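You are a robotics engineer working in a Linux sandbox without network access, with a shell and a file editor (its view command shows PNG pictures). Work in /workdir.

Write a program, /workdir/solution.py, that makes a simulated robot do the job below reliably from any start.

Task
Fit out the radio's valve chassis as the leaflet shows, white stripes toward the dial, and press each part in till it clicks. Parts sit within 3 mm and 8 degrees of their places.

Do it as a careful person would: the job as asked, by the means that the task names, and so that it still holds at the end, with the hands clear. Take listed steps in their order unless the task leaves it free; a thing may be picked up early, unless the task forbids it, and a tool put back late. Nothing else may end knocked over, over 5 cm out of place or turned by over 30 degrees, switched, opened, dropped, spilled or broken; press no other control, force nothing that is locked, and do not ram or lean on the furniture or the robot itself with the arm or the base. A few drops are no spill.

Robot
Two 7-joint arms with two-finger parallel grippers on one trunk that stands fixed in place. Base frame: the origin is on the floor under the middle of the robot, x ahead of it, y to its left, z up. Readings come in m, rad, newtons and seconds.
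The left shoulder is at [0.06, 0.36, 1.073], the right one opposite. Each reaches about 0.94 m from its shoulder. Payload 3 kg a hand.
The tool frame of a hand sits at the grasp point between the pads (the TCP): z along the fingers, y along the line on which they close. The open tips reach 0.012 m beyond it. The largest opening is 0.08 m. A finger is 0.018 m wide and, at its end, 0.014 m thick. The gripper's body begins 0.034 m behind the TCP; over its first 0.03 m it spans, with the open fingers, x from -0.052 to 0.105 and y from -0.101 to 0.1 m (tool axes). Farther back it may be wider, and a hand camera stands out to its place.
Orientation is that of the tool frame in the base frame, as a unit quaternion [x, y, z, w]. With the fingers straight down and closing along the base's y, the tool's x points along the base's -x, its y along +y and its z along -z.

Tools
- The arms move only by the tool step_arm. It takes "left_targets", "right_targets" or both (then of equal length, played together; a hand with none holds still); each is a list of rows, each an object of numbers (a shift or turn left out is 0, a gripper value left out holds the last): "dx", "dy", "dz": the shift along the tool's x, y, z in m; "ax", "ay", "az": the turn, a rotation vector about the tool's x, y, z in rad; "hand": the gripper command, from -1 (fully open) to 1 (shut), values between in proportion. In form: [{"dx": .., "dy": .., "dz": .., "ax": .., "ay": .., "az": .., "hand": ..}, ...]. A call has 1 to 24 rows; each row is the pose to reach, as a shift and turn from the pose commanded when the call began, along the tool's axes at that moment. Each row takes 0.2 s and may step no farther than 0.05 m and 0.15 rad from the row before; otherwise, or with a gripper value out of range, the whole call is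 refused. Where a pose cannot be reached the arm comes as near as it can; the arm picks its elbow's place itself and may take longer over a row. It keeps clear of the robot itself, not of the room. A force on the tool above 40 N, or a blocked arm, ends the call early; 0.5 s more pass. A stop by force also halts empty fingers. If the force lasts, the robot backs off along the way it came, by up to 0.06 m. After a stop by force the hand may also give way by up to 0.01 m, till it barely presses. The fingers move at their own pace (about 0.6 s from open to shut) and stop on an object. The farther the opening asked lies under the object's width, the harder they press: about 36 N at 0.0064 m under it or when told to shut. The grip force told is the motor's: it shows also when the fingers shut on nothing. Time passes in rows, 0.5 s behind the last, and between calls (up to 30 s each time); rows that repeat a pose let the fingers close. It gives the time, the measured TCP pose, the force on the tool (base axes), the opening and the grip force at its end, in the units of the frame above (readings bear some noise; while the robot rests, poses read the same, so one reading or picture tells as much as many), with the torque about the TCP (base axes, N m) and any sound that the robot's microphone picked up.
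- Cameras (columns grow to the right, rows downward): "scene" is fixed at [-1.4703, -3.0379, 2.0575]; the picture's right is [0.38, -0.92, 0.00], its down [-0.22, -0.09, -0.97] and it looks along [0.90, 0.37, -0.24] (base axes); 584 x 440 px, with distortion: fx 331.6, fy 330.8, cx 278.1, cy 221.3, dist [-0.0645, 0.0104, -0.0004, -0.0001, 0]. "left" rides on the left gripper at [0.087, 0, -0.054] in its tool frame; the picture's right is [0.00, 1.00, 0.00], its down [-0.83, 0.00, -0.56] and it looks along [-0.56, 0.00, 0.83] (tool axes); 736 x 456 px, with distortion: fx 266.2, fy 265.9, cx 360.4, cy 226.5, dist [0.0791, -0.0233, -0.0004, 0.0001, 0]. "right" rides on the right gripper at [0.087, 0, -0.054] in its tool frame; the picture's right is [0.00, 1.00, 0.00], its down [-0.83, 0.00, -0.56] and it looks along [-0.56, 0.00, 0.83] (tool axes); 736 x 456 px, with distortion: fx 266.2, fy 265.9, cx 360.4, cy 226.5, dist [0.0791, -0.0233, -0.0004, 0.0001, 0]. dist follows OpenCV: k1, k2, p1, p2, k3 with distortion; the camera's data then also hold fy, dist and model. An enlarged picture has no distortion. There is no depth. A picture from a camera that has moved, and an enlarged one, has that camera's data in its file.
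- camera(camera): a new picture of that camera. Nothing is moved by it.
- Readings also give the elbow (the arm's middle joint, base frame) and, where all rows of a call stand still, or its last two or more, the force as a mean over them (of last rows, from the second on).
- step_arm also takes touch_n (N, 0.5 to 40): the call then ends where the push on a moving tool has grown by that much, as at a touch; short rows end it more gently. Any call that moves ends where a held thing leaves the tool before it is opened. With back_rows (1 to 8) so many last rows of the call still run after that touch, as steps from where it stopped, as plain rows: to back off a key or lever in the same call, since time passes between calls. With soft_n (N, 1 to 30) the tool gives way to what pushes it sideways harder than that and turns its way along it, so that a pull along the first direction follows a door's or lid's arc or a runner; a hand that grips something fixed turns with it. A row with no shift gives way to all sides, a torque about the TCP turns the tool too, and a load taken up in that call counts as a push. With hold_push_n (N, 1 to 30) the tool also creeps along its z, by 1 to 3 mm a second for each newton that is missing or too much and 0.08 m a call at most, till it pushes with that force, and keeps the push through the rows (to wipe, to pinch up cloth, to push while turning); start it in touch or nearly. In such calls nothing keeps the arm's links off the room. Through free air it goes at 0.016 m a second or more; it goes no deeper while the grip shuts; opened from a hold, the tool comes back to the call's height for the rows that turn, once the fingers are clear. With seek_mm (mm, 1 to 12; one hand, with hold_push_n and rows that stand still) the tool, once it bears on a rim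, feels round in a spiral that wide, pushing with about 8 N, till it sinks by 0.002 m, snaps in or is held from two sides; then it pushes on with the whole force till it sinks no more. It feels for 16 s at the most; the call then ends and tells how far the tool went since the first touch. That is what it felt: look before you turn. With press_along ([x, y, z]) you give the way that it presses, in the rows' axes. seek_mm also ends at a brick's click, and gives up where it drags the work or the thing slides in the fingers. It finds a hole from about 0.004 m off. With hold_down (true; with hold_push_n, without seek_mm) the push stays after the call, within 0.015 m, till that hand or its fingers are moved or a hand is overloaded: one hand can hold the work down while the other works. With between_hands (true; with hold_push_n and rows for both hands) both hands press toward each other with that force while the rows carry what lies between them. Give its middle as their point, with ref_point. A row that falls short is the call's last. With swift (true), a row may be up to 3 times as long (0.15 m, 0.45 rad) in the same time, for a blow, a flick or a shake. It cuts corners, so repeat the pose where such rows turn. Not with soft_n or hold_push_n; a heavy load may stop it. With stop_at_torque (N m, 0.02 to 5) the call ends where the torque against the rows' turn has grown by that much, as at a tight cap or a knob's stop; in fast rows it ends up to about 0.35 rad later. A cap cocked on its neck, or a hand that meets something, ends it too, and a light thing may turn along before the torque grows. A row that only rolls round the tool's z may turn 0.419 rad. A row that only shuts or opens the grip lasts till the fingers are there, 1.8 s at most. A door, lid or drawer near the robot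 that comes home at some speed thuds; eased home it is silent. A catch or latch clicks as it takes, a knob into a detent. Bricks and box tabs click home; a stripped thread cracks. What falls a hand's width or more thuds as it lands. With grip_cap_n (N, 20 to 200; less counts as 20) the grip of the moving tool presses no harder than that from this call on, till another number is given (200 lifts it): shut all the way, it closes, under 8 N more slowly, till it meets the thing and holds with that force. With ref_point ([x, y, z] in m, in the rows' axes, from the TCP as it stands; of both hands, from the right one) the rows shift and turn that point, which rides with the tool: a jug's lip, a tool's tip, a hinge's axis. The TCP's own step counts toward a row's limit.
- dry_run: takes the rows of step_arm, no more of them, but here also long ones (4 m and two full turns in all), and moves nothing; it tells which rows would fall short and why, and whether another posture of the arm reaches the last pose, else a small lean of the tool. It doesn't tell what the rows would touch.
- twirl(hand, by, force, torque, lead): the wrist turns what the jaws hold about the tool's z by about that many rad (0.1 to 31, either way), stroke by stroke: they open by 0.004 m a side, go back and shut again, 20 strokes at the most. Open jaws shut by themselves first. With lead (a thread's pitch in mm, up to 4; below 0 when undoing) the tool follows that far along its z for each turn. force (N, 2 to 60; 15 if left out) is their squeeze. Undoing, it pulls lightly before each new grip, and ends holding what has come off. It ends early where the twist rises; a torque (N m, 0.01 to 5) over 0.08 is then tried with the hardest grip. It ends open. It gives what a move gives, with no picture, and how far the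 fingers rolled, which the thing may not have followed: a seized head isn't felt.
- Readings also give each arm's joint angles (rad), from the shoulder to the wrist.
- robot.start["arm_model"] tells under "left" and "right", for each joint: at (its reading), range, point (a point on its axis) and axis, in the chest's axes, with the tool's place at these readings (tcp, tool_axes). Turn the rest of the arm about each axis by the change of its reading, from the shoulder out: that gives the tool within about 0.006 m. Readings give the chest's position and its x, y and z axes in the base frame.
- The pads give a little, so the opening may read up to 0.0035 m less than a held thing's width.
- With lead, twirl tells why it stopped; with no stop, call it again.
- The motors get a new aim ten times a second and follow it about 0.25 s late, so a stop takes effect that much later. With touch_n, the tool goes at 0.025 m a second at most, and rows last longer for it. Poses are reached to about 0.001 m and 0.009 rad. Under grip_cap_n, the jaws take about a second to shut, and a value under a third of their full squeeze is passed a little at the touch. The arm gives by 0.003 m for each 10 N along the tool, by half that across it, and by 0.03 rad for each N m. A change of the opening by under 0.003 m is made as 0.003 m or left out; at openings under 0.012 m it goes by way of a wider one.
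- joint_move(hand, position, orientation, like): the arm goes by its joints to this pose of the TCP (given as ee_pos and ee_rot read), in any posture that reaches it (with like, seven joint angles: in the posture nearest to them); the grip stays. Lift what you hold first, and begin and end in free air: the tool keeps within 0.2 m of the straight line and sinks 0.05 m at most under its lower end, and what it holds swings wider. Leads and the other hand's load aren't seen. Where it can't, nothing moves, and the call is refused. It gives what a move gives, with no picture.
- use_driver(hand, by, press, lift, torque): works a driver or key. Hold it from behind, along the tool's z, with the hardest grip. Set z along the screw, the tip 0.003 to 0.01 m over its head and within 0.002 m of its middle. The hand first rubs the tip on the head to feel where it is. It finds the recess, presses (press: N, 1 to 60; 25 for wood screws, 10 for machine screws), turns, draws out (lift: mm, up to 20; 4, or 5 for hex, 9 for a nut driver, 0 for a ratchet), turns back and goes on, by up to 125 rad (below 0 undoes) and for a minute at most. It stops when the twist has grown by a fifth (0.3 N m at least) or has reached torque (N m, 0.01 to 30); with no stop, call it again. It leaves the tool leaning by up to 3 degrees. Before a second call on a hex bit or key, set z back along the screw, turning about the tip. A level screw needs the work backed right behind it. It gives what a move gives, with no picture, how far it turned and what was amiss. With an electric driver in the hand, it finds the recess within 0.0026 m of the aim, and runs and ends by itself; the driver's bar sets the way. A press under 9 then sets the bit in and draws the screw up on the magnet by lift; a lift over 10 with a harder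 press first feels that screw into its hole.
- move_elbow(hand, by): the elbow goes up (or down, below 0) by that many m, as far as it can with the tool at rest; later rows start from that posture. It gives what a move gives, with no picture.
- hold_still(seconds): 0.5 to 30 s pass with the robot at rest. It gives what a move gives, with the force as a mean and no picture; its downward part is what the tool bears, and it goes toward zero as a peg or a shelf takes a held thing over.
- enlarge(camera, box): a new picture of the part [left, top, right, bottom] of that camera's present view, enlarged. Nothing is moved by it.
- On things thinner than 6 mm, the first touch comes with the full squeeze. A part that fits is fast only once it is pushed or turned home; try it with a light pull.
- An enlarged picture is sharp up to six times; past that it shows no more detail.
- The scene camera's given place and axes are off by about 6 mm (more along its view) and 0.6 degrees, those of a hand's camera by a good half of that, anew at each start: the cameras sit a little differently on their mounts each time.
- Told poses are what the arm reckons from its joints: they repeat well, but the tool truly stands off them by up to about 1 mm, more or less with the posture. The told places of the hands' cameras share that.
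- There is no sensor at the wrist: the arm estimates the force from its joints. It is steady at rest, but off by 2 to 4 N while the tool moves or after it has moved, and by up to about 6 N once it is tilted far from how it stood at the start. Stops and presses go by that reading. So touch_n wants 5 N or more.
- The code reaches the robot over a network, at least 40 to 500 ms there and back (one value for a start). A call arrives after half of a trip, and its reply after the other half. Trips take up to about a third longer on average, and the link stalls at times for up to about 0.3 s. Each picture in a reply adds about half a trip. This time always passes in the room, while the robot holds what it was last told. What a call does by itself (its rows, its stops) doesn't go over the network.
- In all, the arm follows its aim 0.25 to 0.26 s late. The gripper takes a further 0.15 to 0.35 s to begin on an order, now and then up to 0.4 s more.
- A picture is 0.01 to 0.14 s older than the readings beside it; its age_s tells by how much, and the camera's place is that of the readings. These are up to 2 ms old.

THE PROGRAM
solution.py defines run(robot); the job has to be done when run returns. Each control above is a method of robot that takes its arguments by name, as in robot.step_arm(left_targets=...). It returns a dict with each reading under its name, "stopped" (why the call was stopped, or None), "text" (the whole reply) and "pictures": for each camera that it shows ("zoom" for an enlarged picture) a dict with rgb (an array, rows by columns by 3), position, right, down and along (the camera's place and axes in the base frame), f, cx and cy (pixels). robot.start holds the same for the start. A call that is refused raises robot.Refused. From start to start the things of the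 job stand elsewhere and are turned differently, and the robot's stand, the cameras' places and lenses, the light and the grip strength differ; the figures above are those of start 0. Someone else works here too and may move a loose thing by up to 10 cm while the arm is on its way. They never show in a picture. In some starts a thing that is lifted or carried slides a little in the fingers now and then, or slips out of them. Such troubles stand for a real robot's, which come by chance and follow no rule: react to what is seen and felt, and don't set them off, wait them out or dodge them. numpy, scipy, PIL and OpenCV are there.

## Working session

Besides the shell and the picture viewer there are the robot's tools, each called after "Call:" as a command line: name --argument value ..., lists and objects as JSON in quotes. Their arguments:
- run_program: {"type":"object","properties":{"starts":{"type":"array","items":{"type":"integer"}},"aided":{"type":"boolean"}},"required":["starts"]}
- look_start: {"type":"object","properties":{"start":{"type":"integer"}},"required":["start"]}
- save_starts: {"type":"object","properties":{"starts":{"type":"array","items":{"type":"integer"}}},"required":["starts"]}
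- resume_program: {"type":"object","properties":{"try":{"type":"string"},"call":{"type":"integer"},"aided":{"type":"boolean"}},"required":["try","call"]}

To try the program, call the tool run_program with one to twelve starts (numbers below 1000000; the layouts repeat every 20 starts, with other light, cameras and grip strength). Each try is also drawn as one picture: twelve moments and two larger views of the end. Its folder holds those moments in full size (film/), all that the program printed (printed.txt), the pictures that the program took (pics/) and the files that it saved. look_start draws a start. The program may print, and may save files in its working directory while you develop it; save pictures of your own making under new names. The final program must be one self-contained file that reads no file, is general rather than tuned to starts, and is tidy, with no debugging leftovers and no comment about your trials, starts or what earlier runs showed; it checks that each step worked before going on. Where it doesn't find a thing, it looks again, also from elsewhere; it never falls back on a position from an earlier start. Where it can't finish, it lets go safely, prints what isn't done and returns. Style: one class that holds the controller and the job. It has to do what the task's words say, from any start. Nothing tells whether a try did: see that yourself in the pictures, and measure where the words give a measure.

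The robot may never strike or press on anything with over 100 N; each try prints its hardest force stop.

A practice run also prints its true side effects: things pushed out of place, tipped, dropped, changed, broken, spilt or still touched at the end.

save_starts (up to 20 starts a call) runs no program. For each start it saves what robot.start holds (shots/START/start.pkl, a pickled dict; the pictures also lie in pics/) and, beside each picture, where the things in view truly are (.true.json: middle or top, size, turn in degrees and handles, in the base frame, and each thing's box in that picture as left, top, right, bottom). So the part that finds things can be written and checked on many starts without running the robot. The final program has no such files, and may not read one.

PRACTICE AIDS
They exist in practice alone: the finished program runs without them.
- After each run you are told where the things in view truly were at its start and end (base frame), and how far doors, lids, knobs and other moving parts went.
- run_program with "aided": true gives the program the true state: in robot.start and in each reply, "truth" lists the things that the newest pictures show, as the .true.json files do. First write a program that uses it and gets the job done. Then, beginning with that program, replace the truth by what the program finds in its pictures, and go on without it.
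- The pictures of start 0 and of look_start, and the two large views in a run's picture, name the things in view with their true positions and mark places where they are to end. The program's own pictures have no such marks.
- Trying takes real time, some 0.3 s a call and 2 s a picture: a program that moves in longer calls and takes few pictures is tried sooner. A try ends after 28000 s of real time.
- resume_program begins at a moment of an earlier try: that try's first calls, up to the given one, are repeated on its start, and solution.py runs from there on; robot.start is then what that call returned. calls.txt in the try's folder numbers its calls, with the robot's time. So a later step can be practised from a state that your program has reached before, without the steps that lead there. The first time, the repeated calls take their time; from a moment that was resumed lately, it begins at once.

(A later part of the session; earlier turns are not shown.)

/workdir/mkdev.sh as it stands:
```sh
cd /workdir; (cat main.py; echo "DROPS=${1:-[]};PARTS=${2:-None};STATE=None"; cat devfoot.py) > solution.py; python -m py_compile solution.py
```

```bash
cd /workdir && sed -n 860,1331p main.py
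```

```text
    def levelled(self, pose):
        """The fuse laid down on its lowest face."""
        upward, middle = upward_axis(pose), middle_of(FUSE, pose)
        normal = pose[:3, :3] @ upward
        rest = np.r_[middle[:2], self.support(middle[None])[0] + half_thickness(FUSE, upward) * MM]
        turn = np.cross(normal, UP) / np.sinc(np.arccos(min(normal[2], 1)) / np.pi)
        return frame(rest, turn=turn) @ frame(-middle) @ pose

    def places(self):
        return {**self.loose, **{name: self.seat(name) for name in self.fitted}}

    # ---- Planning a grip

    @staticmethod
    def box_points(low, high, gap=10):
        """Points on the top and the sides of a box."""
        axes = [np.linspace(a, b, int((b - a) / gap) + 2) for a, b in zip(low, high)]
        points = np.stack(np.meshgrid(*axes), -1).reshape(-1, 3)
        return points[(points[:, :2] == low[:2]).any(1) | (points == high).any(1)] * MM

    def skin(self, shape):
        if shape is FUSE:
            return self.box_points((-8, -17, 0), (8, 17, 32))
        radii, heights = np.transpose(shape.side)
        z = np.unique(np.r_[np.arange(0, heights[-1], 8), heights])
        ring = np.exp(1j * np.arange(16) * np.pi / 8) * np.interp(z, heights, radii)[:, None]
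        return np.c_[ring.real.ravel(), ring.imag.ravel(), np.repeat(z, 16)] * MM

    def other_parts(self, but):
        return np.vstack([apply(pose, self.skin(SHAPES[name])) for name, pose in self.places().items() if name != but])

    def obstacles(self, but):
        chassis = [self.box_points((10, -166, -18), (74, -106, 37)),
                   self.box_points((-80, -178, -40), (80, 178, -18), 14)]
        chassis += [self.box_points((x - 16, y - 16, -18), (x + 16, y + 16, 0)) for x, y in SOCKETS.values()]
        points = [apply(self.chassis, np.vstack(chassis))]
        points += [apply(board, self.box_points((-111, -100, 10), (35, 100, 20), 14)) for board in self.boards.values()]
        return np.vstack(points + [self.other_parts(but)])

    @staticmethod
    def opening(shape):
        return (2 * max(radius for radius, _ in shape.side) + 12) * MM

    @staticmethod
    def clearance(points, tool, boxes):
        """Least distance from the points to boxes in the tool frame."""
        local = apply(inv(tool), points)
        local = local[(abs(local - [0.03, 0, -0.06]) < [0.1, 0.12, 0.09]).all(1)]
        outside = abs(local[:, None] - boxes.mean(1)) - abs(boxes[:, 1] - boxes[:, 0]) / 2
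        return (norm(np.maximum(outside, 0), axis=2) + np.minimum(outside.max(2), 0)).min(initial=0.05)

    def ease(self, hand, tool, shape, points):
        """Merit of a tool pose by the room round the open gripper and the reach to spare."""
        axis = tool[:3, 2]
        wrist = tool[:3, 3] - 0.207 * axis
        span = wrist - [0.06, 0.36 * SIDE[hand], 1.073]
        reach = 0.719 - np.hypot(span @ axis, norm(np.cross(span, axis)) - 0.088)
        if reach < 0.012 or wrist[1] > ARM_LIMIT_Y:
            return None
        finger = FINGER_BOXES + [0, self.opening(shape) / 2, 0]
        boxes = np.vstack([PALM_BOXES, finger, finger * [1, -1, 1]])
        corners = apply(tool, np.vstack([boxes[:, ends, range(3)] for ends in product((0, 1), repeat=3)]))
        room = min(self.clearance(points, tool, boxes), (corners[:, 2] - self.support(corners)).min())
        return np.array([min(room, 0.009) / MM, min(reach, 0.04) * 200]) if room > 0.002 else None

    def arm_pose(self, hand, angles):
        """At these joint angles: the tool's pose, and points in the forearm from the elbow to the
        wrist and on to the knuckle beside it."""
        arm = self.arms[hand]
        pose, joints = frame(self.robot.start['chest position']), []
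        for point, axis, angle in zip(arm['point'], arm['axis'], angles - arm['at']):
            joints.append(apply(pose, [point, point + KNUCKLE * axis]))
            pose = pose @ frame(point, turn=axis * angle) @ frame(-point)
        tool = pose @ frame(arm['tcp'], turn=Rotation.from_matrix(arm['tool_axes'].T).as_rotvec())
        return tool, np.vstack([np.linspace(joints[3][0], joints[5][0], 7), joints[5][1]])

    def posture(self, hand, tool, points, like=EASY_POSTURE):
        """Joint angles, well within their ranges, that give a tool pose and keep the forearm off
        the points; None if there are none."""
        def misses(angles):
            pose, forearm = self.arm_pose(hand, angles)
            beyond = np.r_[forearm[:-1, 1].max() - ARM_LIMIT_Y, ARM_LIMIT_Z - forearm[:, 2].min(),
                           2 * (FOREARM_RADIUS - cdist(forearm, points).min())]
            return np.r_[offset(pose, tool) * [1, 1, 1, 0.3, 0.3, 0.3], np.maximum(beyond, 0) * 0.2,
                         (angles - like) * 0.003]

        low, high = (self.arms[hand]['range'] + [0.15, -0.15]).T
        for twist in (0, 1.6, -1.6):
            start = np.clip(np.add(like, [0, 0, 0, 0, twist, 0, 0]), low, high)
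            result = least_squares(misses, start, bounds=(low, high), ftol=0.01, max_nfev=40)
            if norm(result.fun[:-7]) < 0.002:
                return result.x
        return None

    def entry(self, hand, high, low, points):
        """The posture at the high pose from which the arm goes smoothly to the low one, or None."""
        below = self.posture(hand, low, points)
        above = None if below is None else self.posture(hand, high, points, below)
        return None if above is None or abs(above - below).max() > 0.9 else above

    def distrust(self, tool):
        return 4 * sum(near(tool, failed, 0.015, 25 * DEG) for failed in self.failed)

    def grips(self, shape, source):
        """Ways to take a standing or a lying part: tool poses in its frame, with their merits."""
        upright, facing = stands(source), frame(yaw=underside(source))
        if upright:
            choices, yaws = product(shape.grips, range(5, 51, 5), [0], [0]), range(-50, 51, 10)
        else:
            heights = (*shape.grips, 46, 30, 15) if shape is CAN else (*shape.grips, 13)
            choices, yaws = product(heights, range(40, 151, 10), (0, 3, 6, 9, 12), (0, 1)), (-20, 0, 20)
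        own = self.skin(shape)
        for height, tilt, rise, flip in choices:
            grip = facing @ hand_pose((-rise * MM, 0, height * MM), 0, tilt * DEG) @ frame(yaw=flip * np.pi)
            merit = -abs(tilt - (30 if upright else 70)) / 20 - abs(height - shape.grips[0]) / 10 - rise * 0.7
            if self.clearance(own, grip, PALM_BOXES) > 0.003:
                for yaw in [0] if shape is FUSE else yaws:
                    yield frame(yaw=yaw * DEG) @ grip, merit - abs(yaw) / 50

    def plan(self, name, source, targets):
        """The best trip from source to one of the targets (kind, pose), or None."""
        shape, points, trips = SHAPES[name], self.obstacles(name), []
        below = 0.1 if shape is CAN and targets and targets[0][0] == 'seat' else 0.06
        for hand, (grip, merit) in product(SIDE, self.grips(shape, source)):
            _, down, along = apply(inv(grip @ self.lens[hand].on_tool), -UP * below)
            if targets and stands(targets[0][1]) and (grip[2, 0] > 0 or abs(down) > 0.8 * along):
                continue  # the camera would not see where the part goes
            start = self.ease(hand, source @ grip, shape, points)
            for kind, target in [] if start is None else targets:
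                end = self.ease(hand, target @ grip, shape, points)
                if end is not None:
                    doubt = self.distrust(source @ grip) + self.distrust(target @ grip)
                    trips.append(SimpleNamespace(name=name, hand=hand, grip=grip, kind=kind, target=target,
                                                 merit=merit - doubt + np.minimum(start, end).sum() + (hand == 'left')))
        trips.sort(key=lambda trip: -trip.merit)
        for _ in range(25):
            if not trips:
                break
            best = trips.pop(0)
            start, end = source @ best.grip, best.target @ best.grip
            best.taking = self.entry(best.hand, hovering(start, TRAVEL_HEIGHT), start, points)
            if best.taking is None:
                trips = [trip for trip in trips if trip.hand != best.hand or not near(trip.grip, best.grip, 1, 0.05)]
                continue
            best.placing = self.entry(best.hand, at_height(end, TURN_HEIGHT), end, points)
            if best.placing is not None:
                return best
        return None

    def route(self, name):
        """The next trip, or None. A standing part goes to its seat and a fallen one is stood up;
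        where no hand can do that at once, the part is first put where one can."""
        source = self.loose[name]
        if stands(source):
            goals, stops = [('seat', self.seat(name))], self.stands_for(name, [-10])
        else:
            goals = self.stands_for(name, range(0, 360, 30) if SHAPES[name] is FUSE else range(-75, 76, 25))
            stops = self.beds_for(name, [frame(yaw=turn * DEG)[:3, 0] for turn in (180, 160, -160)])
        trip = self.plan(name, source, goals)
        if trip:
            return trip
        for kind, place in stops:
            trip = self.plan(name, source, [(kind, place)])
            if trip and self.plan(name, place, goals):
                return trip
        return None

    def route_aside(self, name):
        """A trip that puts aside the one neighbour which keeps the hands from this part, or None."""
        loose, middle = self.loose, middle_of(SHAPES[name], self.loose[name])

        def has_route(places):
            self.loose = places
            try:
                return self.route(name) is not None
            finally:
                self.loose = loose

        for other, pose in loose.items():
            rest = {part: place for part, place in loose.items() if part != other}
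            if (other == name or other in self.unsure or not stands(pose)
                    or norm(pose[:2, 3] - middle[:2]) > ELBOW_ROOM or not has_route(rest)):
                continue
            places = self.stands_for(other, [-10])
            while trip := self.plan(other, pose, places):
                if has_route(rest | {other: trip.target}):
                    return trip
                places = [(kind, place) for kind, place in places if place is not trip.target]
        return None

    def route_nearer(self, name):
        """A trip that brings a fallen part nearer, the way it lies, or None."""
        source = self.loose[name]
        if stands(source) or source[0, 3] < BED_X + 0.08:
            return None
        axis = -UP if upside_down(source) else unit(source[:3, 2] * [1, 1, 0])
        return self.plan(name, source, self.beds_for(name, [axis]))

    def vacant(self, name, places):
        others, own = self.other_parts(name)[:, :2], self.skin(SHAPES[name])[::5]
        return [(kind, place) for kind, place in places
                if norm(apply(place, own)[:, None, :2] - others, axis=2).min() > 0.012]

    def stands_for(self, name, yaws):
        """Free places where a part can stand."""
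        spots = [('pocket', self.store(other)[:3, 3]) for other in STORES if SHAPES[other].pins]
        if SHAPES[name] is CAN:
            spots.append(('flat', np.r_[apply(self.chassis, (-0.15, -0.11, 0))[:2], TABLE]))
        return self.vacant(name, [(kind, frame(spot, yaw * DEG)) for kind, spot in spots for yaw in yaws])

    def beds_for(self, name, axes):
        """Free places in front of the chassis where a fallen part can rest, along one of the axes."""
        shape, spin, beds = SHAPES[name], frame(yaw=-underside(self.loose[name])), []
        for axis in axes:
            half = shape.side[-1][1] / 2 if axis[2] else half_thickness(shape, spin[0, :3])
            middles = np.array([(BED_X, self.chassis[1, 3] + y, TABLE + half * MM) for y in (0, -0.08, 0.08)])
            beds += [('bed', pose @ spin) for pose in poses_along(shape, middles, axis)]
        return self.vacant(name, beds)

    # ---- Handling a part

    def check_grip(self):
        if self.held and self.now[f'{self.hand}_width'] < 0.008:
            self.loose[self.held.name][:2, 3] = (self.tool(self.hand) @ self.held.pose)[:2, 3]
            self.held = None
            raise RuntimeError('it slipped out of the fingers')

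    def sight(self, name, guess, reach, grip=None):
        """Look closely at a part that stands or lies near guess."""
        shape = SHAPES[name]
        top = shape.side[-1][1] if grip is None else grip
        view = self.cover(self.look(apply(guess, [(0, 0, 0), (0, 0, top * MM)]), 0.034), name)
        if stands(guess):
            pose, quality = self.spot(view, shape, guess, reach, grip)
        else:
            pose, quality = self.fit([view], shape, guess, resting_slack(guess, 1, 0.02), fallen_features(shape, guess))
        if quality < (0.35 if grip is None else 0.25):
            raise RuntimeError('it is not where it was expected')
        return pose

    def pick(self, name, trip):
        shape, height = SHAPES[name], trip.grip[2, 3] / MM
        self.use(trip.hand)
        tool = self.loose[name] @ trip.grip
        self.failed.append(tool)  # struck off again once the part is held
        self.swing(hovering(tool, TRAVEL_HEIGHT), trip.taking)
        top = apply(self.loose[name], self.skin(shape))[:, 2].max()
        self.go(hovering(tool, max(top + 0.06, 0.95)), opening=self.opening(shape), rest=1)
        self.loose[name] = self.sight(name, self.loose[name], 14)
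        tool = self.loose[name] @ trip.grip
        self.go(at_height(tool, self.tool(self.hand)[2, 3]))
        self.go(tool, step=0.01, touch_n=8)
        self.loose[name] = self.sight(name, self.loose[name], 5, height)
        self.settle(self.loose[name] @ trip.grip)
        width = self.set_jaws(0)
        radii, heights = np.transpose(shape.side)
        half = half_thickness(FUSE, trip.grip[:3, 1]) if shape is FUSE else np.interp(height, heights, radii)
        if abs(width / MM - 2 * half) > 8:
            raise RuntimeError('the fingers did not close on it')
        self.failed.pop()
        pose = inv(self.tool(self.hand)) @ self.loose[name]
        self.held = SimpleNamespace(name=name, pose=pose, gripped=pose, posture=trip.taking)

    def lift(self):
        tool = self.tool(self.hand)
        self.go(raised(tool, 0.025), step=0.008)
        self.go(raised(tool, CARRY_HEIGHT - (tool @ self.held.pose)[2, 3]), step=0.02)

    def find_target(self, view, kind, target):
        """Where the held part has to go, as a picture shows it; None if it does not."""
        name = self.held.name
        if kind == 'pocket':
            pocket, quality = self.spot(view, POCKET, target, 10)
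            return pocket if quality > 0.35 else None
        if kind != 'seat':
            return target
        chassis = self.fit_chassis(view, self.chassis, name)
        if chassis is not None:
            self.chassis = chassis
            return self.seat(name)
        if name not in COVERED:
            return None
        if self.gap_over(target) < 0.08:  # the can is over its coil and hides it
            return target
        coil, quality = self.spot(view, COIL, self.seat(COVERED[name]), 6)
        return frame((*coil[:2, 3], DECK), yaw_of(target)) if quality > 0.35 else None

    def aim(self, kind, target, height):
        """Hold the part upright at height over its target, as one picture shows both."""
        for _ in range(4):
            self.go(raised(target, height) @ inv(self.held.pose), step=0.01, rest=1, touch_n=8)
            view = self.look([target[:3, 3], self.tool(self.hand)[:3, 3] - UP * 0.012], 0.024)
            if not self.measure_held(view):
                raise RuntimeError('it is not seen in the fingers')
            found = self.find_target(view, kind, target)
            if found is None:
                height += 0.005
                continue
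            target = found
            if near(self.tool(self.hand) @ self.held.pose, raised(target, height), 0.003, 2 * DEG):
                break
        if found is None:
            raise RuntimeError('its place is not seen')
        return target

    def gap_over(self, target):
        return (self.tool(self.hand) @ self.held.pose)[2, 3] - target[2, 3]

    def push(self, target, force):
        """Straight down, a little past the target, till the push reaches force."""
        tool = self.tool(self.hand)
        self.move(raised(tool, -self.gap_over(target) - 0.002 - force * 0.0007), step=0.002, touch_n=force)
        self.check_grip()
        return self.gap_over(target)

    def lower(self, kind, target, posture):
        """Bring the held part over its target and let it down into it."""
        shape = SHAPES[self.held.name]
        above = at_height(target, CARRY_HEIGHT) @ inv(self.held.pose)
        if norm(offset(self.tool(self.hand), above)[3:]) > 65 * DEG:
            self.swing(at_height(above, TURN_HEIGHT), posture)
        self.go(above, step=0.03)
        if kind == 'bed':
            self.go(raised(target, 0.02) @ inv(self.held.pose), step=0.01, touch_n=8)
            self.push(target, 5)
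            return target
        onto_coil = shape is CAN and kind == 'seat'
        if onto_coil:
            target = self.aim(kind, target, 0.1)
        entered = 0.003 if kind != 'seat' else 0.007 if onto_coil else 0.012
        for dx, dy in ((0, 0), (0, 0), (1, 0), (-1, 0), (0, 1), (0, -1), (2, 0), (-2, 0)):
            target = self.aim(kind, target, 0.03 if onto_coil else 0.06 if shape is CAN else 0.042)
            self.settle(target @ frame((dx * 0.0012, dy * 0.0012, 0.02)) @ inv(self.held.pose))
            if self.push(target, 6) < entered or self.push(target, 10) < entered:
                return target
        raise RuntimeError('it does not go in')

    def press_home(self, seat):
        for force in (22, 28, 34):
            self.push(seat, force)
            if self.held.name in self.clicked:
                return

    def release(self):
        name, pose = self.held.name, self.tool(self.hand) @ self.held.pose
        self.loose[name] = frame(pose[:3, 3], yaw_of(pose)) if stands(pose) else pose
        self.held = None
        self.set_jaws(self.opening(SHAPES[name]))

    def carry(self, name, trip):
        """One trip of a part. Returns whether it is home."""
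        kind, target = trip.kind, trip.target
        in_socket = near(self.loose[name], self.seat(name), 0.006, 10 * DEG)
        if not stands(self.loose[name]):
            self.unsure.add(name)
        self.pick(name, trip)
        if not in_socket:
            self.clicked.discard(name)
            self.lift()
            target = self.lower(kind, target, trip.placing)
        if kind == 'seat':
            self.press_home(target)
        gap, grip = self.gap_over(target), inv(self.held.pose)[2, 3] / MM
        self.release()
        if kind != 'bed':
            self.loose[name] = self.sight(name, target, 5, grip)
        self.go(raised(self.tool(self.hand), 0.03), step=0.01)
        self.rise()
        if kind != 'seat':
            return False
        if name not in self.clicked and not (in_socket and gap < 0.0015):
            raise RuntimeError('it did not click')
        if not near(self.loose[name], target, 0.005, 8 * DEG):  # this nearly level view shows depth poorly
            raise RuntimeError('it does not sit right')
        return True

    def put_back(self):
        """Set the held part down where it was taken from."""
        name = self.held.name
        source = self.loose[name]
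        kind = 'bed' if not stands(source) else 'pocket' if SHAPES[name].pins else 'flat'
        try:
            self.lift()
            self.lower(kind, source, self.held.posture)
        except self.troubles:
            if self.held:
                with suppress(RuntimeError):
                    self.push(source, 6)
        if self.held:
            self.release()

    def survey_chassis(self):
        self.use('left')
        for side in range(3):
            view = self.overview(self.chassis[:3, 3], side)
            chassis = self.fit_chassis(view, self.search_chassis(view, self.chassis))
            if chassis is not None:
                self.chassis = at_height(chassis, SOCKET_TOP)
                return

    def find_again(self, name):
        """Look for a part anew. Returns whether it is home."""
        self.survey_chassis()
        if not self.search_part(name):
            self.tries[name] -= TRIES // 2
            raise RuntimeError('it is not found')
        self.unsure.discard(name)
        return name in self.clicked and norm(offset(self.loose[name], self.seat(name))[:3]) < 0.003

    def attempt(self, name, trip):
        """Make a trip, or without one a search. After a trouble, let go of the part safely."""
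        self.tries[name] -= 1
        try:
            home = self.carry(name, trip) if trip else self.find_again(name)
        except self.troubles as trouble:
            print(f'{name}: {trouble}')
            self.unsure.add(name)
            if self.held:
                self.failed.append(trip.target @ trip.grip)
                self.put_back()
            if self.hand:
                self.set_jaws(self.opening(SHAPES[name]))
                self.rise()
            return
        if home:
            self.fitted.append(name)
            del self.loose[name]

    def next_task(self):
        """The part to deal with next and its trip, or no trip if it has to be looked for first.
        A step is passed over only when nothing more can be done for it; a can waits for its coil."""
        for step in STEPS:
            due = [name for name in step
                   if name in self.loose and self.tries[name] > 0 and COVERED.get(name) not in self.loose]
            for name in due:
                if name in self.unsure:
                    return name, None
                if trip := self.route(name) or self.route_aside(name):
                    return trip.name, trip
            for name in due:
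                if trip := self.route_nearer(name):
                    return name, trip
        return None

    def survey(self):
        sightings = []
        for hand in SIDE:
            self.use(hand)
        for hand, board in (('right', 'coils'), ('left', 'valves')):
            self.use(hand)
            self.swing(hand_pose((0.62, 0.12 + 0.2 * SIDE[hand], 1.05), 0, 0))
            self.set_jaws(0.08)
            self.calibrate(sightings)
            self.survey_board(board)

    def do_job(self):
        for _ in range(3):
            try:
                if len(self.boards) < 2:
                    self.survey()
                while task := self.next_task():
                    self.attempt(*task)
                break
            except self.troubles as trouble:
                print(f'Starting over: {trouble}')
        self.park()
        missing = [name for name in SOCKETS if name not in self.fitted]
        print('Not fitted: ' + ', '.join(missing) if missing else 'All parts are fitted.')


def run(robot):
    ChassisFitter(robot).do_job()
```

```bash
cd /workdir && cat devfoot.py && sh mkdev.sh "[['round','tall','blue']]" && tail -c 1500 solution.py | head -20
```

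```text
# ======== DEV ========
import pickle, sys, time, traceback
np.set_printoptions(precision=1, suppress=True, linewidth=200)
_f = open('dev.txt', 'w')
def L(*a): print(*a, file=_f, flush=True)
KEY={'gold':'gold radio','red':'red radio','grey':'grey radio','tall':'tall clear','round':'round clear','green':'green coil','orange':'orange coil','blue':'blue capacitor','fuse':'white fuse','back can':'screening can','front can':'screening can'}
def d6(A,B): return offset(B,A)/[MM,MM,MM,DEG,DEG,DEG]
def ps(T): return f'[{T[0,3]*1000:.1f} {T[1,3]*1000:.1f} {T[2,3]*1000:.1f} y{yaw_of(T)/DEG:.1f}]'
_print=print
def print(*a,**k):
    _print(*a,**k)
    if 'file' not in k: L('!!',*a)
class Dev(ChassisFitter):
    log=[];truth=None;name=None
    def look(s,points,margin):
        o=s.robot.enlarge;r={}
        class W:
            def enlarge(_,**k): r.update(o(**k));return r
        rb=s.robot;s.robot=W()
        try: v=super().look(points,margin)
        finally: s.robot=rb
        s.truth=r.get('truth');s.idx=len(s.log)
        s.log.append(dict(tag=sys._getframe(1).f_code.co_name+' '+str(s.name),h=s.hand,pic=r['pictures']['zoom'],truth=s.truth,tool=s.tool(s.hand),mount=dict(s.mount),chassis=s.chassis,boards=dict(s.boards),loose=dict(s.loose),fitted=list(s.fitted),held=s.held and (s.held.name,s.held.pose)))
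        return v
    def err(s,name,T):
        ts=[t for t in s.truth or [] if KEY[name] in t['name']]
        if not ts: return ''
        t=min(ts,key=lambda t:norm(np.array(t['centre'][:2])-T[:2,3]));H=t['foot_top_z'][1]-t['foot_top_z'][0];pin=.016*bool(SHAPES[name].pins)
        c=apply(T,[0,0,H/2-pin])
        return f"err{(c-t['centre'])*1000} yaw{(yaw_of(T)/DEG-t['yaw']-90+180)%360-180:.0f} tilt{t['tilt']}"
    def call(s,control,**k):
        try: st=super().call(control,**k)
        except s.robot.Refused as e:
            L('   REFUSED',control,str(e)[:400],k.get('position'),np.round(k.get('like',0),2),s.now[s.hand+'_joint angles']);raise
        for l in s.now['text'].split('\n'):
            if 'heard' in l or 'leant' in l or ('stopped' in l and 'as much as was asked' not in l) or ':' not in l: L('   >',l[:150],'t',s.now['time'])
        return st
    def calibrate(s,*a):
        super().calibrate(*a);L('cal',s.hand,s.mount[s.hand]*1000,ps(s.chassis),'n',s.idx)
    def survey_board(s,b):
        super().survey_board(b);L('board',b,ps(s.boards[b]),'#',s.idx)
    def attempt(s,name,p):
        s.name=name
        if p: L(name,'%s %s %s h%d y%d t%d m%.0f'%(p.hand,p.kind,ps(p.target),round(p.grip[2,3]*1000),round(yaw_of(p.grip@frame(turn=[0,np.pi,0]))/DEG),round(np.degrees(np.arccos(-p.grip[2,2]))),p.merit),'t',s.now['time'])
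        return super().attempt(name,p)
    def search_part(s,name):
        t=time.time();r=super().search_part(name);T=s.loose[name]
        L('  SEARCH',name,r,ps(T),'axis',T[:3,2]*10,s.err(name,T),'#',s.idx,'cpu %.0f'%(time.time()-t));return r
    def lift(s):
        if s.held.name in s.drops:
            name=s.held.name;s.drops.remove(name);rng=s.rng;can='can' in name
            T=s.tool(s.hand);h=rng.uniform(.035,.06)
            s.go(raised(T,.025),step=.008);s.go(raised(T,h),step=.02);T=s.tool(s.hand)
            s.move(frame(T[:3,3]+[rng.uniform(-.04,-.015) if can else rng.uniform(0,.02),rng.uniform(-.012,.012),0])@frame(turn=[rng.uniform(-.25,.25),rng.uniform(-.5,.3) if can else rng.uniform(-.1,.3),0])@frame(-T[:3,3])@T,touch_n=6)
            s.move(s.tool(s.hand),opening=.08 if can else s.now[s.hand+'_width']+.012,rest=6);s.move(raised(s.tool(s.hand),.08));s.set_jaws(0);L('  DROPPED',name);s.check_grip()
        super().lift()
    def spot(s,view,shape,guess,reach,grip=None):
        T,q=super().spot(view,shape,guess,reach,grip)
        L('  spot#%d'%s.idx,'pocket' if shape is POCKET else '',d6(T,guess)[[0,1,5]],'q%.2f'%q,'' if shape is POCKET else s.err(s.name,T));return T,q
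    def fit(s,*a,**k):
        r=super().fit(*a,**k);s.qs=getattr(s,'qs',[])[-9:]+[r[1]];return r
    def measure_held(s,view):
        a=s.held.pose;ok=super().measure_held(view)
        L('  held#%d'%s.idx,d6(s.held.pose,a),'q%.2f'%max(s.qs),s.err(s.name,s.tool(s.hand)@s.held.pose),'w',s.now[s.hand+'_width']);return ok
    def fit_chassis(s,view,guess,socket=None):
        C=super().fit_chassis(view,guess,socket);S=frame(np.r_[SOCKETS[socket or 'red'],0]*MM)
        L('  chassis',None if C is None else d6(C@S,guess@S)[[0,1,2,5]]);return C
    def push(s,target,force):
        g=super().push(target,force);L('  push',force,'gap %.1f'%(g*1000),s.now[s.hand+'_ft_force']);return g
def run(robot):
    if 'ARM' in globals():
        robot.start['pictures']={h:robot.camera(camera=h)['pictures'][h] for h in SIDE};robot.start.setdefault('arm_model',ARM)
    d=Dev(robot);d.rng=np.random.default_rng(int(np.asarray(robot.start['pictures']['left']['rgb']).sum()));d.drops=[str(d.rng.choice(g)) for g in DROPS]
    if STATE:
        import base64;S=pickle.loads(base64.b64decode(STATE));d.__dict__.update(S);d.survey=lambda:None
    keep=globals().get('ONLY') or PARTS
    if keep: STEPS[:]=[[n for n in st if n in keep] for st in STEPS]
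    try: d.do_job()
    except Exception: print(traceback.format_exc())
    pickle.dump(d.log,open('log.pkl','wb'))
   L('  spot#%d'%s.idx,'pocket' if shape is POCKET else '',d6(T,guess)[[0,1,5]],'q%.2f'%q,'' if shape is POCKET else s.err(s.name,T));return T,q
    def fit(s,*a,**k):
        r=super().fit(*a,**k);s.qs=getattr(s,'qs',[])[-9:]+[r[1]];return r
    def measure_held(s,view):
        a=s.held.pose;ok=super().measure_held(view)
        L('  held#%d'%s.idx,d6(s.held.pose,a),'q%.2f'%max(s.qs),s.err(s.name,s.tool(s.hand)@s.held.pose),'w',s.now[s.hand+'_width']);return ok
    def fit_chassis(s,view,guess,socket=None):
        C=super().fit_chassis(view,guess,socket);S=frame(np.r_[SOCKETS[socket or 'red'],0]*MM)
        L('  chassis',None if C is None else d6(C@S,guess@S)[[0,1,2,5]]);return C
    def push(s,target,force):
        g=super().push(target,force);L('  push',force,'gap %.1f'%(g*1000),s.now[s.hand+'_ft_force']);return g
def run(robot):
    if 'ARM' in globals():
        robot.start['pictures']={h:robot.camera(camera=h)['pictures'][h] for h in SIDE};robot.start.setdefault('arm_model',ARM)
    d=Dev(robot);d.rng=np.random.default_rng(int(np.asarray(robot.start['pictures']['left']['rgb']).sum()));d.drops=[str(d.rng.choice(g)) for g in DROPS]
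    if STATE:
        import base64;S=pickle.loads(base64.b64decode(STATE));d.__dict__.update(S);d.survey=lambda:None
    keep=globals().get('ONLY') or PARTS
    if keep: STEPS[:]=[[n for n in st if n in keep] for st in STEPS]
    try: d.do_job()
```

Call:
run_program --starts '[1,2,3,5]' --aided true

```text
start 1: the program ran to its end; ended at 694 s after 383 calls; force stops 0; side effects: none; picture: runs/037_start1/film.png
truly, at the start (base frame, m): valve chassis middle [0.781, 0.133, 0.79], turned -90.0 degrees; gold radio valve middle [0.688, 0.37, 0.805], turned -116.0 degrees; red radio valve middle [0.689, 0.502, 0.8], turned -71.0 degrees; grey radio valve middle [0.688, 0.436, 0.808], turned -81.0 degrees; tall clear radio valve middle [0.762, 0.501, 0.818], turned -61.0 degrees; round clear radio valve middle [0.761, 0.435, 0.806], turned -106.0 degrees; green coil middle [0.696, -0.274, 0.797], turned -63.0 degrees; orange coil middle [0.691, -0.142, 0.797], turned -108.0 degrees; blue capacitor middle [0.764, -0.14, 0.806], turned -73.0 degrees; white fuse plug middle [0.693, -0.208, 0.78], turned -88.0 degrees; screening can middle [0.839, -0.163, 0.798], turned -88.0 degrees; screening can middle [0.842, -0.243, 0.798], turned -88.0 degrees; coil board middle [0.766, -0.206, 0.756], turned -88.0 degrees; valve board middle [0.761, 0.435, 0.756], turned -91.0 degrees
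truly, at the end (base frame, m): valve chassis middle [0.781, 0.133, 0.79], turned -90.0 degrees; gold radio valve middle [0.745, 0.201, 0.837], turned -90.0 degrees; red radio valve middle [0.745, 0.133, 0.832], turned -90.0 degrees; grey radio valve middle [0.745, 0.065, 0.84], turned -89.0 degrees; tall clear radio valve middle [0.829, 0.2, 0.85], turned -90.0 degrees; round clear radio valve middle [0.829, 0.132, 0.838], turned -90.0 degrees; green coil middle [0.745, 0.269, 0.829], turned -90.0 degrees; orange coil middle [0.829, 0.268, 0.829], turned -90.0 degrees; blue capacitor middle [0.9, -0.119, 0.764], turned -100.0 degrees; white fuse plug middle [0.745, -0.003, 0.812], turned -90.0 degrees; screening can middle [0.829, 0.268, 0.831], turned -90.0 degrees; screening can middle [0.745, 0.269, 0.831], turned -90.0 degrees; valve board middle [0.761, 0.435, 0.756], turned -91.0 degrees
blue: it slipped out of the fingers
Not fitted: blue

start 2: the program ran to its end; ended at 1096 s after 514 calls; force stops 0; side effects: none; picture: runs/037_start2/film.png
truly, at the start (base frame, m): valve chassis middle [0.795, 0.121, 0.79], turned -94.0 degrees; gold radio valve middle [0.686, 0.383, 0.805], turned -109.0 degrees; red radio valve middle [0.672, 0.514, 0.8], turned -64.0 degrees; grey radio valve middle [0.679, 0.449, 0.808], turned -74.0 degrees; tall clear radio valve middle [0.745, 0.522, 0.818], turned -54.0 degrees; round clear radio valve middle [0.751, 0.456, 0.806], turned -99.0 degrees; green coil middle [0.687, -0.285, 0.797], turned -63.0 degrees; orange coil middle [0.681, -0.153, 0.797], turned -108.0 degrees; blue capacitor middle [0.754, -0.15, 0.806], turned -73.0 degrees; white fuse plug middle [0.684, -0.219, 0.78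], turned -88.0 degrees; screening can middle [0.829, -0.173, 0.798], turned -88.0 degrees; screening can middle [0.832, -0.253, 0.798], turned -88.0 degrees; valve board middle [0.751, 0.456, 0.756], turned -84.0 degrees; coil board middle [0.757, -0.216, 0.756], turned -88.0 degrees
truly, at the end (base frame, m): valve chassis middle [0.795, 0.121, 0.79], turned -94.0 degrees; gold radio valve middle [0.764, 0.191, 0.837], turned -94.0 degrees; red radio valve middle [0.759, 0.123, 0.832], turned -93.0 degrees; grey radio valve middle [0.755, 0.055, 0.84], turned -94.0 degrees; tall clear radio valve middle [0.848, 0.186, 0.85], turned -95.0 degrees; round clear radio valve middle [0.843, 0.118, 0.838], turned -93.0 degrees; orange coil middle [0.852, 0.253, 0.829], turned -94.0 degrees; blue capacitor middle [0.839, 0.05, 0.838], turned -94.0 degrees; white fuse plug middle [0.751, -0.012, 0.813], turned -94.0 degrees; screening can middle [0.852, 0.253, 0.831], turned -92.0 degrees; screening can middle [0.768, 0.259, 0.831], turned -93.0 degrees; valve board middle [0.751, 0.456, 0.756], turned -84.0 degrees
blue: it slipped out of the fingers
All parts are fitted.

start 3: the program ran to its end; ended at 1519 s after 496 calls; force stops 0; side effects: none; picture: runs/037_start3/film.png
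truly, at the start (base frame, m): valve chassis middle [0.792, 0.111, 0.79], turned -95.0 degrees; gold radio valve middle [0.702, 0.379, 0.805], turned -123.0 degrees; red radio valve middle [0.72, 0.51, 0.8], turned -78.0 degrees; grey radio valve middle [0.711, 0.444, 0.808], turned -88.0 degrees; tall clear radio valve middle [0.792, 0.5, 0.818], turned -68.0 degrees; round clear radio valve middle [0.783, 0.434, 0.806], turned -113.0 degrees; green coil middle [0.654, -0.278, 0.797], turned -68.0 degrees; orange coil middle [0.661, -0.146, 0.797], turned -113.0 degrees; blue capacitor middle [0.734, -0.15, 0.806], turned -78.0 degrees; white fuse plug middle [0.657, -0.212, 0.78], turned -93.0 degrees; screening can middle [0.806, -0.18, 0.798], turned -93.0 degrees; screening can middle [0.802, -0.26, 0.798], turned -93.0 degrees; coil board middle [0.73, -0.216, 0.756], turned -93.0 degrees; valve board middle [0.783, 0.434, 0.756], turned -98.0 degrees
truly, at the end (base frame, m): valve chassis middle [0.792, 0.111, 0.79], turned -95.0 degrees; gold radio valve middle [0.762, 0.182, 0.837], turned -95.0 degrees; red radio valve middle [0.756, 0.114, 0.832], turned -95.0 degrees; grey radio valve middle [0.75, 0.046, 0.84], turned -95.0 degrees; tall clear radio valve middle [0.941, 0.581, 0.761], turned -11.0 degrees; round clear radio valve middle [0.84, 0.107, 0.838], turned -95.0 degrees; orange coil middle [0.851, 0.242, 0.829], turned -95.0 degrees; blue capacitor middle [0.834, 0.039, 0.838], turned -95.0 degrees; white fuse plug middle [0.745, -0.022, 0.812], turned -95.0 degrees; screening can middle [0.851, 0.242, 0.831], turned -94.0 degrees; screening can middle [0.768, 0.249, 0.831], turned -94.0 degrees
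truly, parts that move: book mailer front wall turns from 90 (shut) to 0 (open) degrees: 0 at the start, 0 to 0 on the way, 0 at the end
tall: it slipped out of the fingers
tall: it is not found
tall: it is not found
Not fitted: tall

start 5: the program ran to its end; ended at 701 s after 412 calls; force stops 0; side effects: none; picture: runs/037_start5/film.png
truly, at the start (base frame, m): valve chassis middle [0.778, 0.126, 0.79], turned -93.0 degrees; gold radio valve middle [0.698, 0.37, 0.805], turned -115.0 degrees; red radio valve middle [0.699, 0.502, 0.8], turned -70.0 degrees; grey radio valve middle [0.699, 0.436, 0.808], turned -80.0 degrees; tall clear radio valve middle [0.772, 0.501, 0.818], turned -60.0 degrees; round clear radio valve middle [0.772, 0.435, 0.806], turned -105.0 degrees; green coil middle [0.667, -0.262, 0.797], turned -66.0 degrees; orange coil middle [0.669, -0.13, 0.797], turned -111.0 degrees; blue capacitor middle [0.742, -0.131, 0.806], turned -76.0 degrees; white fuse plug middle [0.668, -0.196, 0.78], turned -91.0 degrees; screening can middle [0.815, -0.158, 0.798], turned -91.0 degrees; screening can middle [0.814, -0.238, 0.798], turned -91.0 degrees; coil board middle [0.741, -0.197, 0.756], turned -91.0 degrees
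truly, at the end (base frame, m): valve chassis middle [0.778, 0.126, 0.79], turned -93.0 degrees; gold radio valve middle [0.745, 0.196, 0.837], turned -93.0 degrees; red radio valve middle [0.742, 0.128, 0.832], turned -93.0 degrees; grey radio valve middle [0.739, 0.06, 0.84], turned -92.0 degrees; tall clear radio valve middle [0.829, 0.192, 0.85], turned -93.0 degrees; round clear radio valve middle [0.826, 0.124, 0.838], turned -93.0 degrees; green coil middle [0.748, 0.264, 0.829], turned -92.0 degrees; orange coil middle [0.832, 0.26, 0.829], turned -93.0 degrees; blue capacitor middle [0.822, 0.056, 0.838], turned -92.0 degrees; white fuse plug middle [0.735, -0.008, 0.812], turned -93.0 degrees; screening can middle [0.832, 0.26, 0.831], turned -80.0 degrees; screening can middle [0.748, 0.264, 0.831], turned -94.0 degrees; valve board middle [0.772, 0.435, 0.756], turned -90.0 degrees
back can: it slipped out of the fingers
tall: it slipped out of the fingers
All parts are fitted.
```

```bash
cd /workdir && cp main_v4.py solution.py; md5sum solution.py; grep -n -E "SEARCH|DROPPED|!!|REFUSED" runs/037_start1/dev.txt runs/037_start3/dev.txt runs/037_start2/dev.txt runs/037_start5/dev.txt | cut -c1-220
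```

```text
5ad155f06ed0297680ecc1563033ebac  solution.py
runs/037_start1/dev.txt:69:  DROPPED blue
runs/037_start1/dev.txt:70:!! blue: it slipped out of the fingers
runs/037_start1/dev.txt:73:  SEARCH blue True [867.4 -113.7 769.9 y-9.4] axis [ 9.7 -1.6 -1.5] err[-22.4   3.6   4.3] yaw1 tilt99 # 49 cpu 57
runs/037_start1/dev.txt:129:!! Not fitted: blue
runs/037_start3/dev.txt:82:  DROPPED tall
runs/037_start3/dev.txt:83:!! tall: it slipped out of the fingers
runs/037_start3/dev.txt:86:   REFUSED joint_move it found no way there; nothing moved [0.74, 0.039137885774657016, 1.05] [0.  0.3 0.  1.9 0.  0.7 0. ] [0.483, 0.719, -0.072, 1.063, 0.047, 1.361, 0.421]
runs/037_start3/dev.txt:87:   REFUSED joint_move it found no way there; nothing moved [0.74, 0.039137885774657016, 1.05] [0.  0.3 0.  1.9 0.  0.7 0. ] [0.593, 0.7, -0.093, 1.148, -0.031, 1.119, 0.55]
runs/037_start3/dev.txt:88:  SEARCH tall False [810.2 489.4 772.0 y22.8] axis [ 0.  0. 10.] err[-130.8  -91.6   25.5] yaw-56 tilt84 # 84 cpu 541
runs/037_start3/dev.txt:89:!! tall: it is not found
runs/037_start3/dev.txt:92:  SEARCH tall False [810.2 489.4 772.0 y22.8] axis [ 0.  0. 10.] err[-130.8  -91.6   25.5] yaw-56 tilt84 # 119 cpu 533
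runs/037_start3/dev.txt:93:!! tall: it is not found
runs/037_start3/dev.txt:130:!! Not fitted: tall
runs/037_start2/dev.txt:69:  DROPPED blue
runs/037_start2/dev.txt:70:!! blue: it slipped out of the fingers
runs/037_start2/dev.txt:73:  SEARCH blue True [780.4 -153.3 792.1 y-2.7] axis [ 9.6 -0.4 -2.7] err[-13.4   0.8   4.7] yaw7 tilt105 # 49 cpu 65
runs/037_start2/dev.txt:75:   REFUSED joint_move it found no way there; nothing moved [0.5883072370702861, 0.040149302009101634, 1.08] [0.4 0.8 0.3 0.9 0.1 1.9 0.7] [0.119, 0.791, 0.279, 0.953, -0.3, 1.197, -2.719]
runs/037_start2/dev.txt:79:  SEARCH blue True [648.0 40.7 757.8 y179.3] axis [-10.    0.1  -0.1] err[25.5 -1.2 -0.3] yaw0 tilt90 # 59 cpu 21
runs/037_start2/dev.txt:81:   REFUSED joint_move it found no way there; nothing moved [0.6805780741295199, -0.1466126615631678, 1.08] [ 0.   0.7  0.8  1.5 -0.1  0.6 -0.7] [1.436, 0.415, -0.744, 1.768, 2.429, -0.51, 1.358
runs/037_start2/dev.txt:88:   REFUSED joint_move it found no way there; nothing moved [0.6723069709600333, -0.1045884814145723, 0.99] [0.  0.3 0.  1.9 0.  0.7 0. ] [0.325, 0.223, 0.023, 1.915, -0.005, 1.0, 0.347]
runs/037_start2/dev.txt:89:  SEARCH blue True [681.0 -153.8 772.5 y-39.0] axis [ 0.  0. 10.] err[-0.   0.2  0.5] yaw4 tilt0 # 75 cpu 35
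runs/037_start2/dev.txt:155:!! All parts are fitted.
runs/037_start5/dev.txt:28:!! back can: it slipped out of the fingers
runs/037_start5/dev.txt:31:  SEARCH back can True [814.0 -164.0 752.3 y0.0] axis [ 0.  0. 10.] err[1.  1.  0.3] yaw-13 tilt0 # 27 cpu 18
runs/037_start5/dev.txt:89:  DROPPED tall
runs/037_start5/dev.txt:90:!! tall: it slipped out of the fingers
runs/037_start5/dev.txt:93:  SEARCH tall True [774.8 499.3 771.2 y30.0] axis [ 0.  0. 10.] err[ 0.8  0.3 -0.8] yaw0 tilt0 # 67 cpu 26
runs/037_start5/dev.txt:145:!! All parts are fitted.
```

View /workdir/runs/037_start1/film.png

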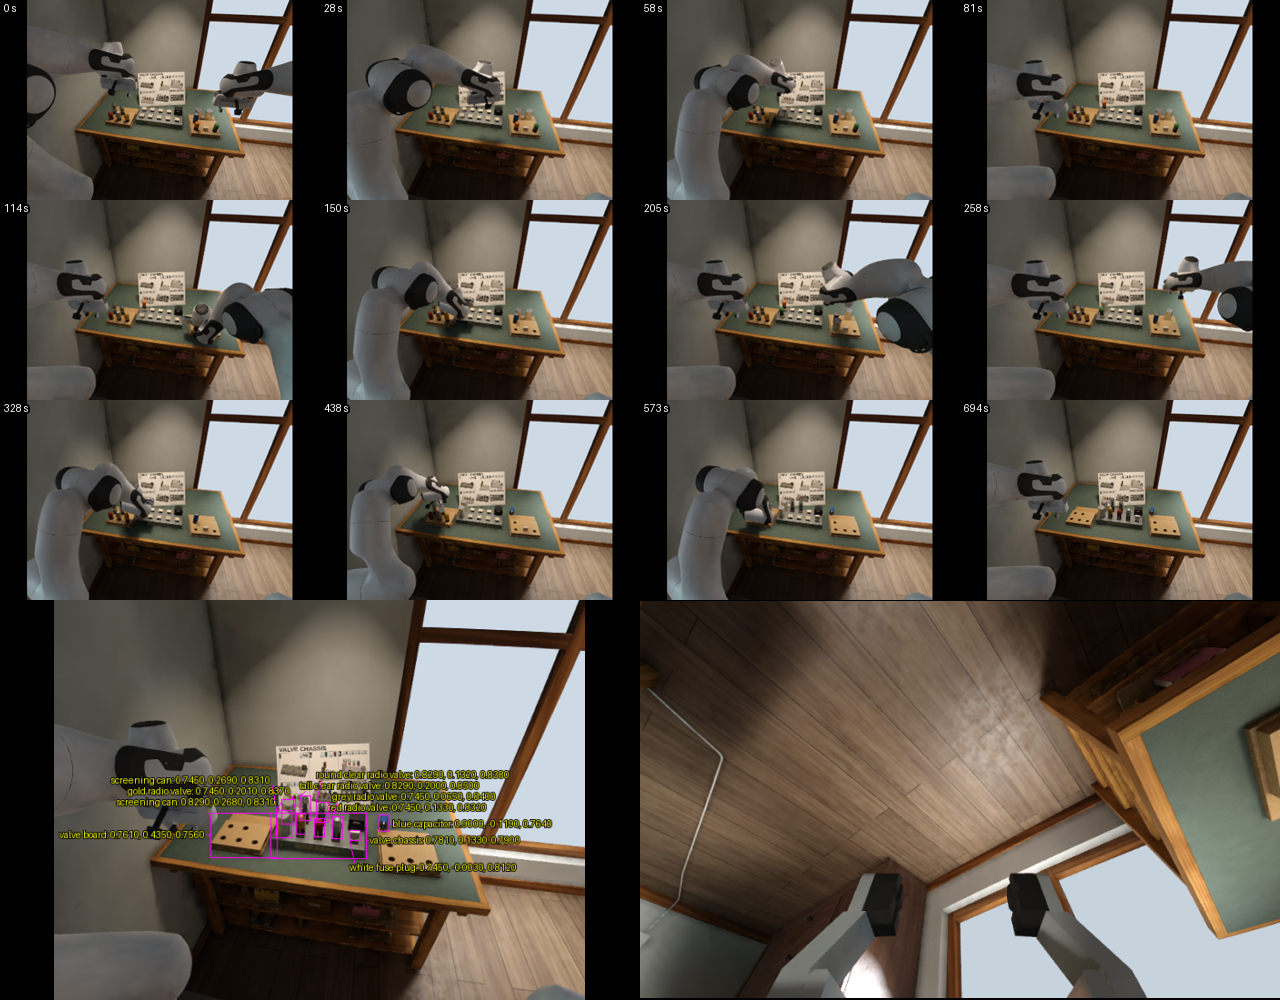

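```bash
cd /workdir && cat t27.py | head -60; ls runs/037_start1 | head -20
```

```text
# offline: a part lies near its store; does the job loop finish, and in the leaflet's order?
from dl import *
from multiprocessing import Pool
STEP=dict(zip(SOCKETS,[2,2,3,3,3,3,3,4,4,4,4]));R=['014_start5','014_start11','014_start15','014_start17','014_start18','014_start34','016_start8','016_start9','016_start10','015_start3']
L0=[[l for l in load(r) if l['tag'].startswith('sight')][0] for r in R]
def f(seed):
    g=np.random.default_rng(seed);v,_=mk(L0[seed%10]);N=list(SOCKETS);k=g.integers(7);n=N[k];sh=SHAPES[n]
    for m in N[:k]: v.fitted.append(m);del v.loose[m]
    while True:
        mid=v.loose[n][:3,3]+np.r_[g.uniform(-.09,.09,2),0];ax=frame(yaw=g.uniform(0,6.28))[:3,0];s=v.support(mid+np.outer([-.03,0,.03],ax))
        mid[2]=s[1]+max(sh.side)[0]*MM;T=poses_along(sh,mid[None],ax)[0]
        if np.ptp(s)==0 and mid[0]>.6 and cdist(apply(T,v.skin(sh)),v.obstacles(n)[v.obstacles(n)[:,2]>s[1]+.003]).min()>.004: break
    v.loose[n]=T
    if v.route(n) and len(sys.argv)<3: return seed,n,'free'
    v.unsure=set();v.clicked=set();v.tries=dict.fromkeys(SOCKETS,TRIES);v.troubles=();log=[]
    v.survey_chassis=lambda:None;v.search_part=lambda n:True
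    def carry(m,t): log.append(m[:3]+':'+t.hand[0]+t.kind[0]);v.loose[m]=t.target;return t.kind=='seat'
    v.carry=carry;t0=time.time()
    while t:=v.next_task(): v.attempt(*t)
    st=[STEP[m] for m in v.fitted]
    return seed,n,'unfinished' if v.loose else 'in order' if st==sorted(st) else 'out of order',' '.join(log),'%.0fs'%(time.time()-t0)
if __name__=='__main__':
    S=eval(sys.argv[1]);res=Pool(2).map(f,S,1)
    for r in res:
        if r[2]!='free': print(*r)
    print(collections.Counter(r[2] for r in res));print([r[0] for r in res if r[2]!='free'])
calls.txt
dev.txt
film
film.png
log.pkl
pics
printed.txt
solution.py
```

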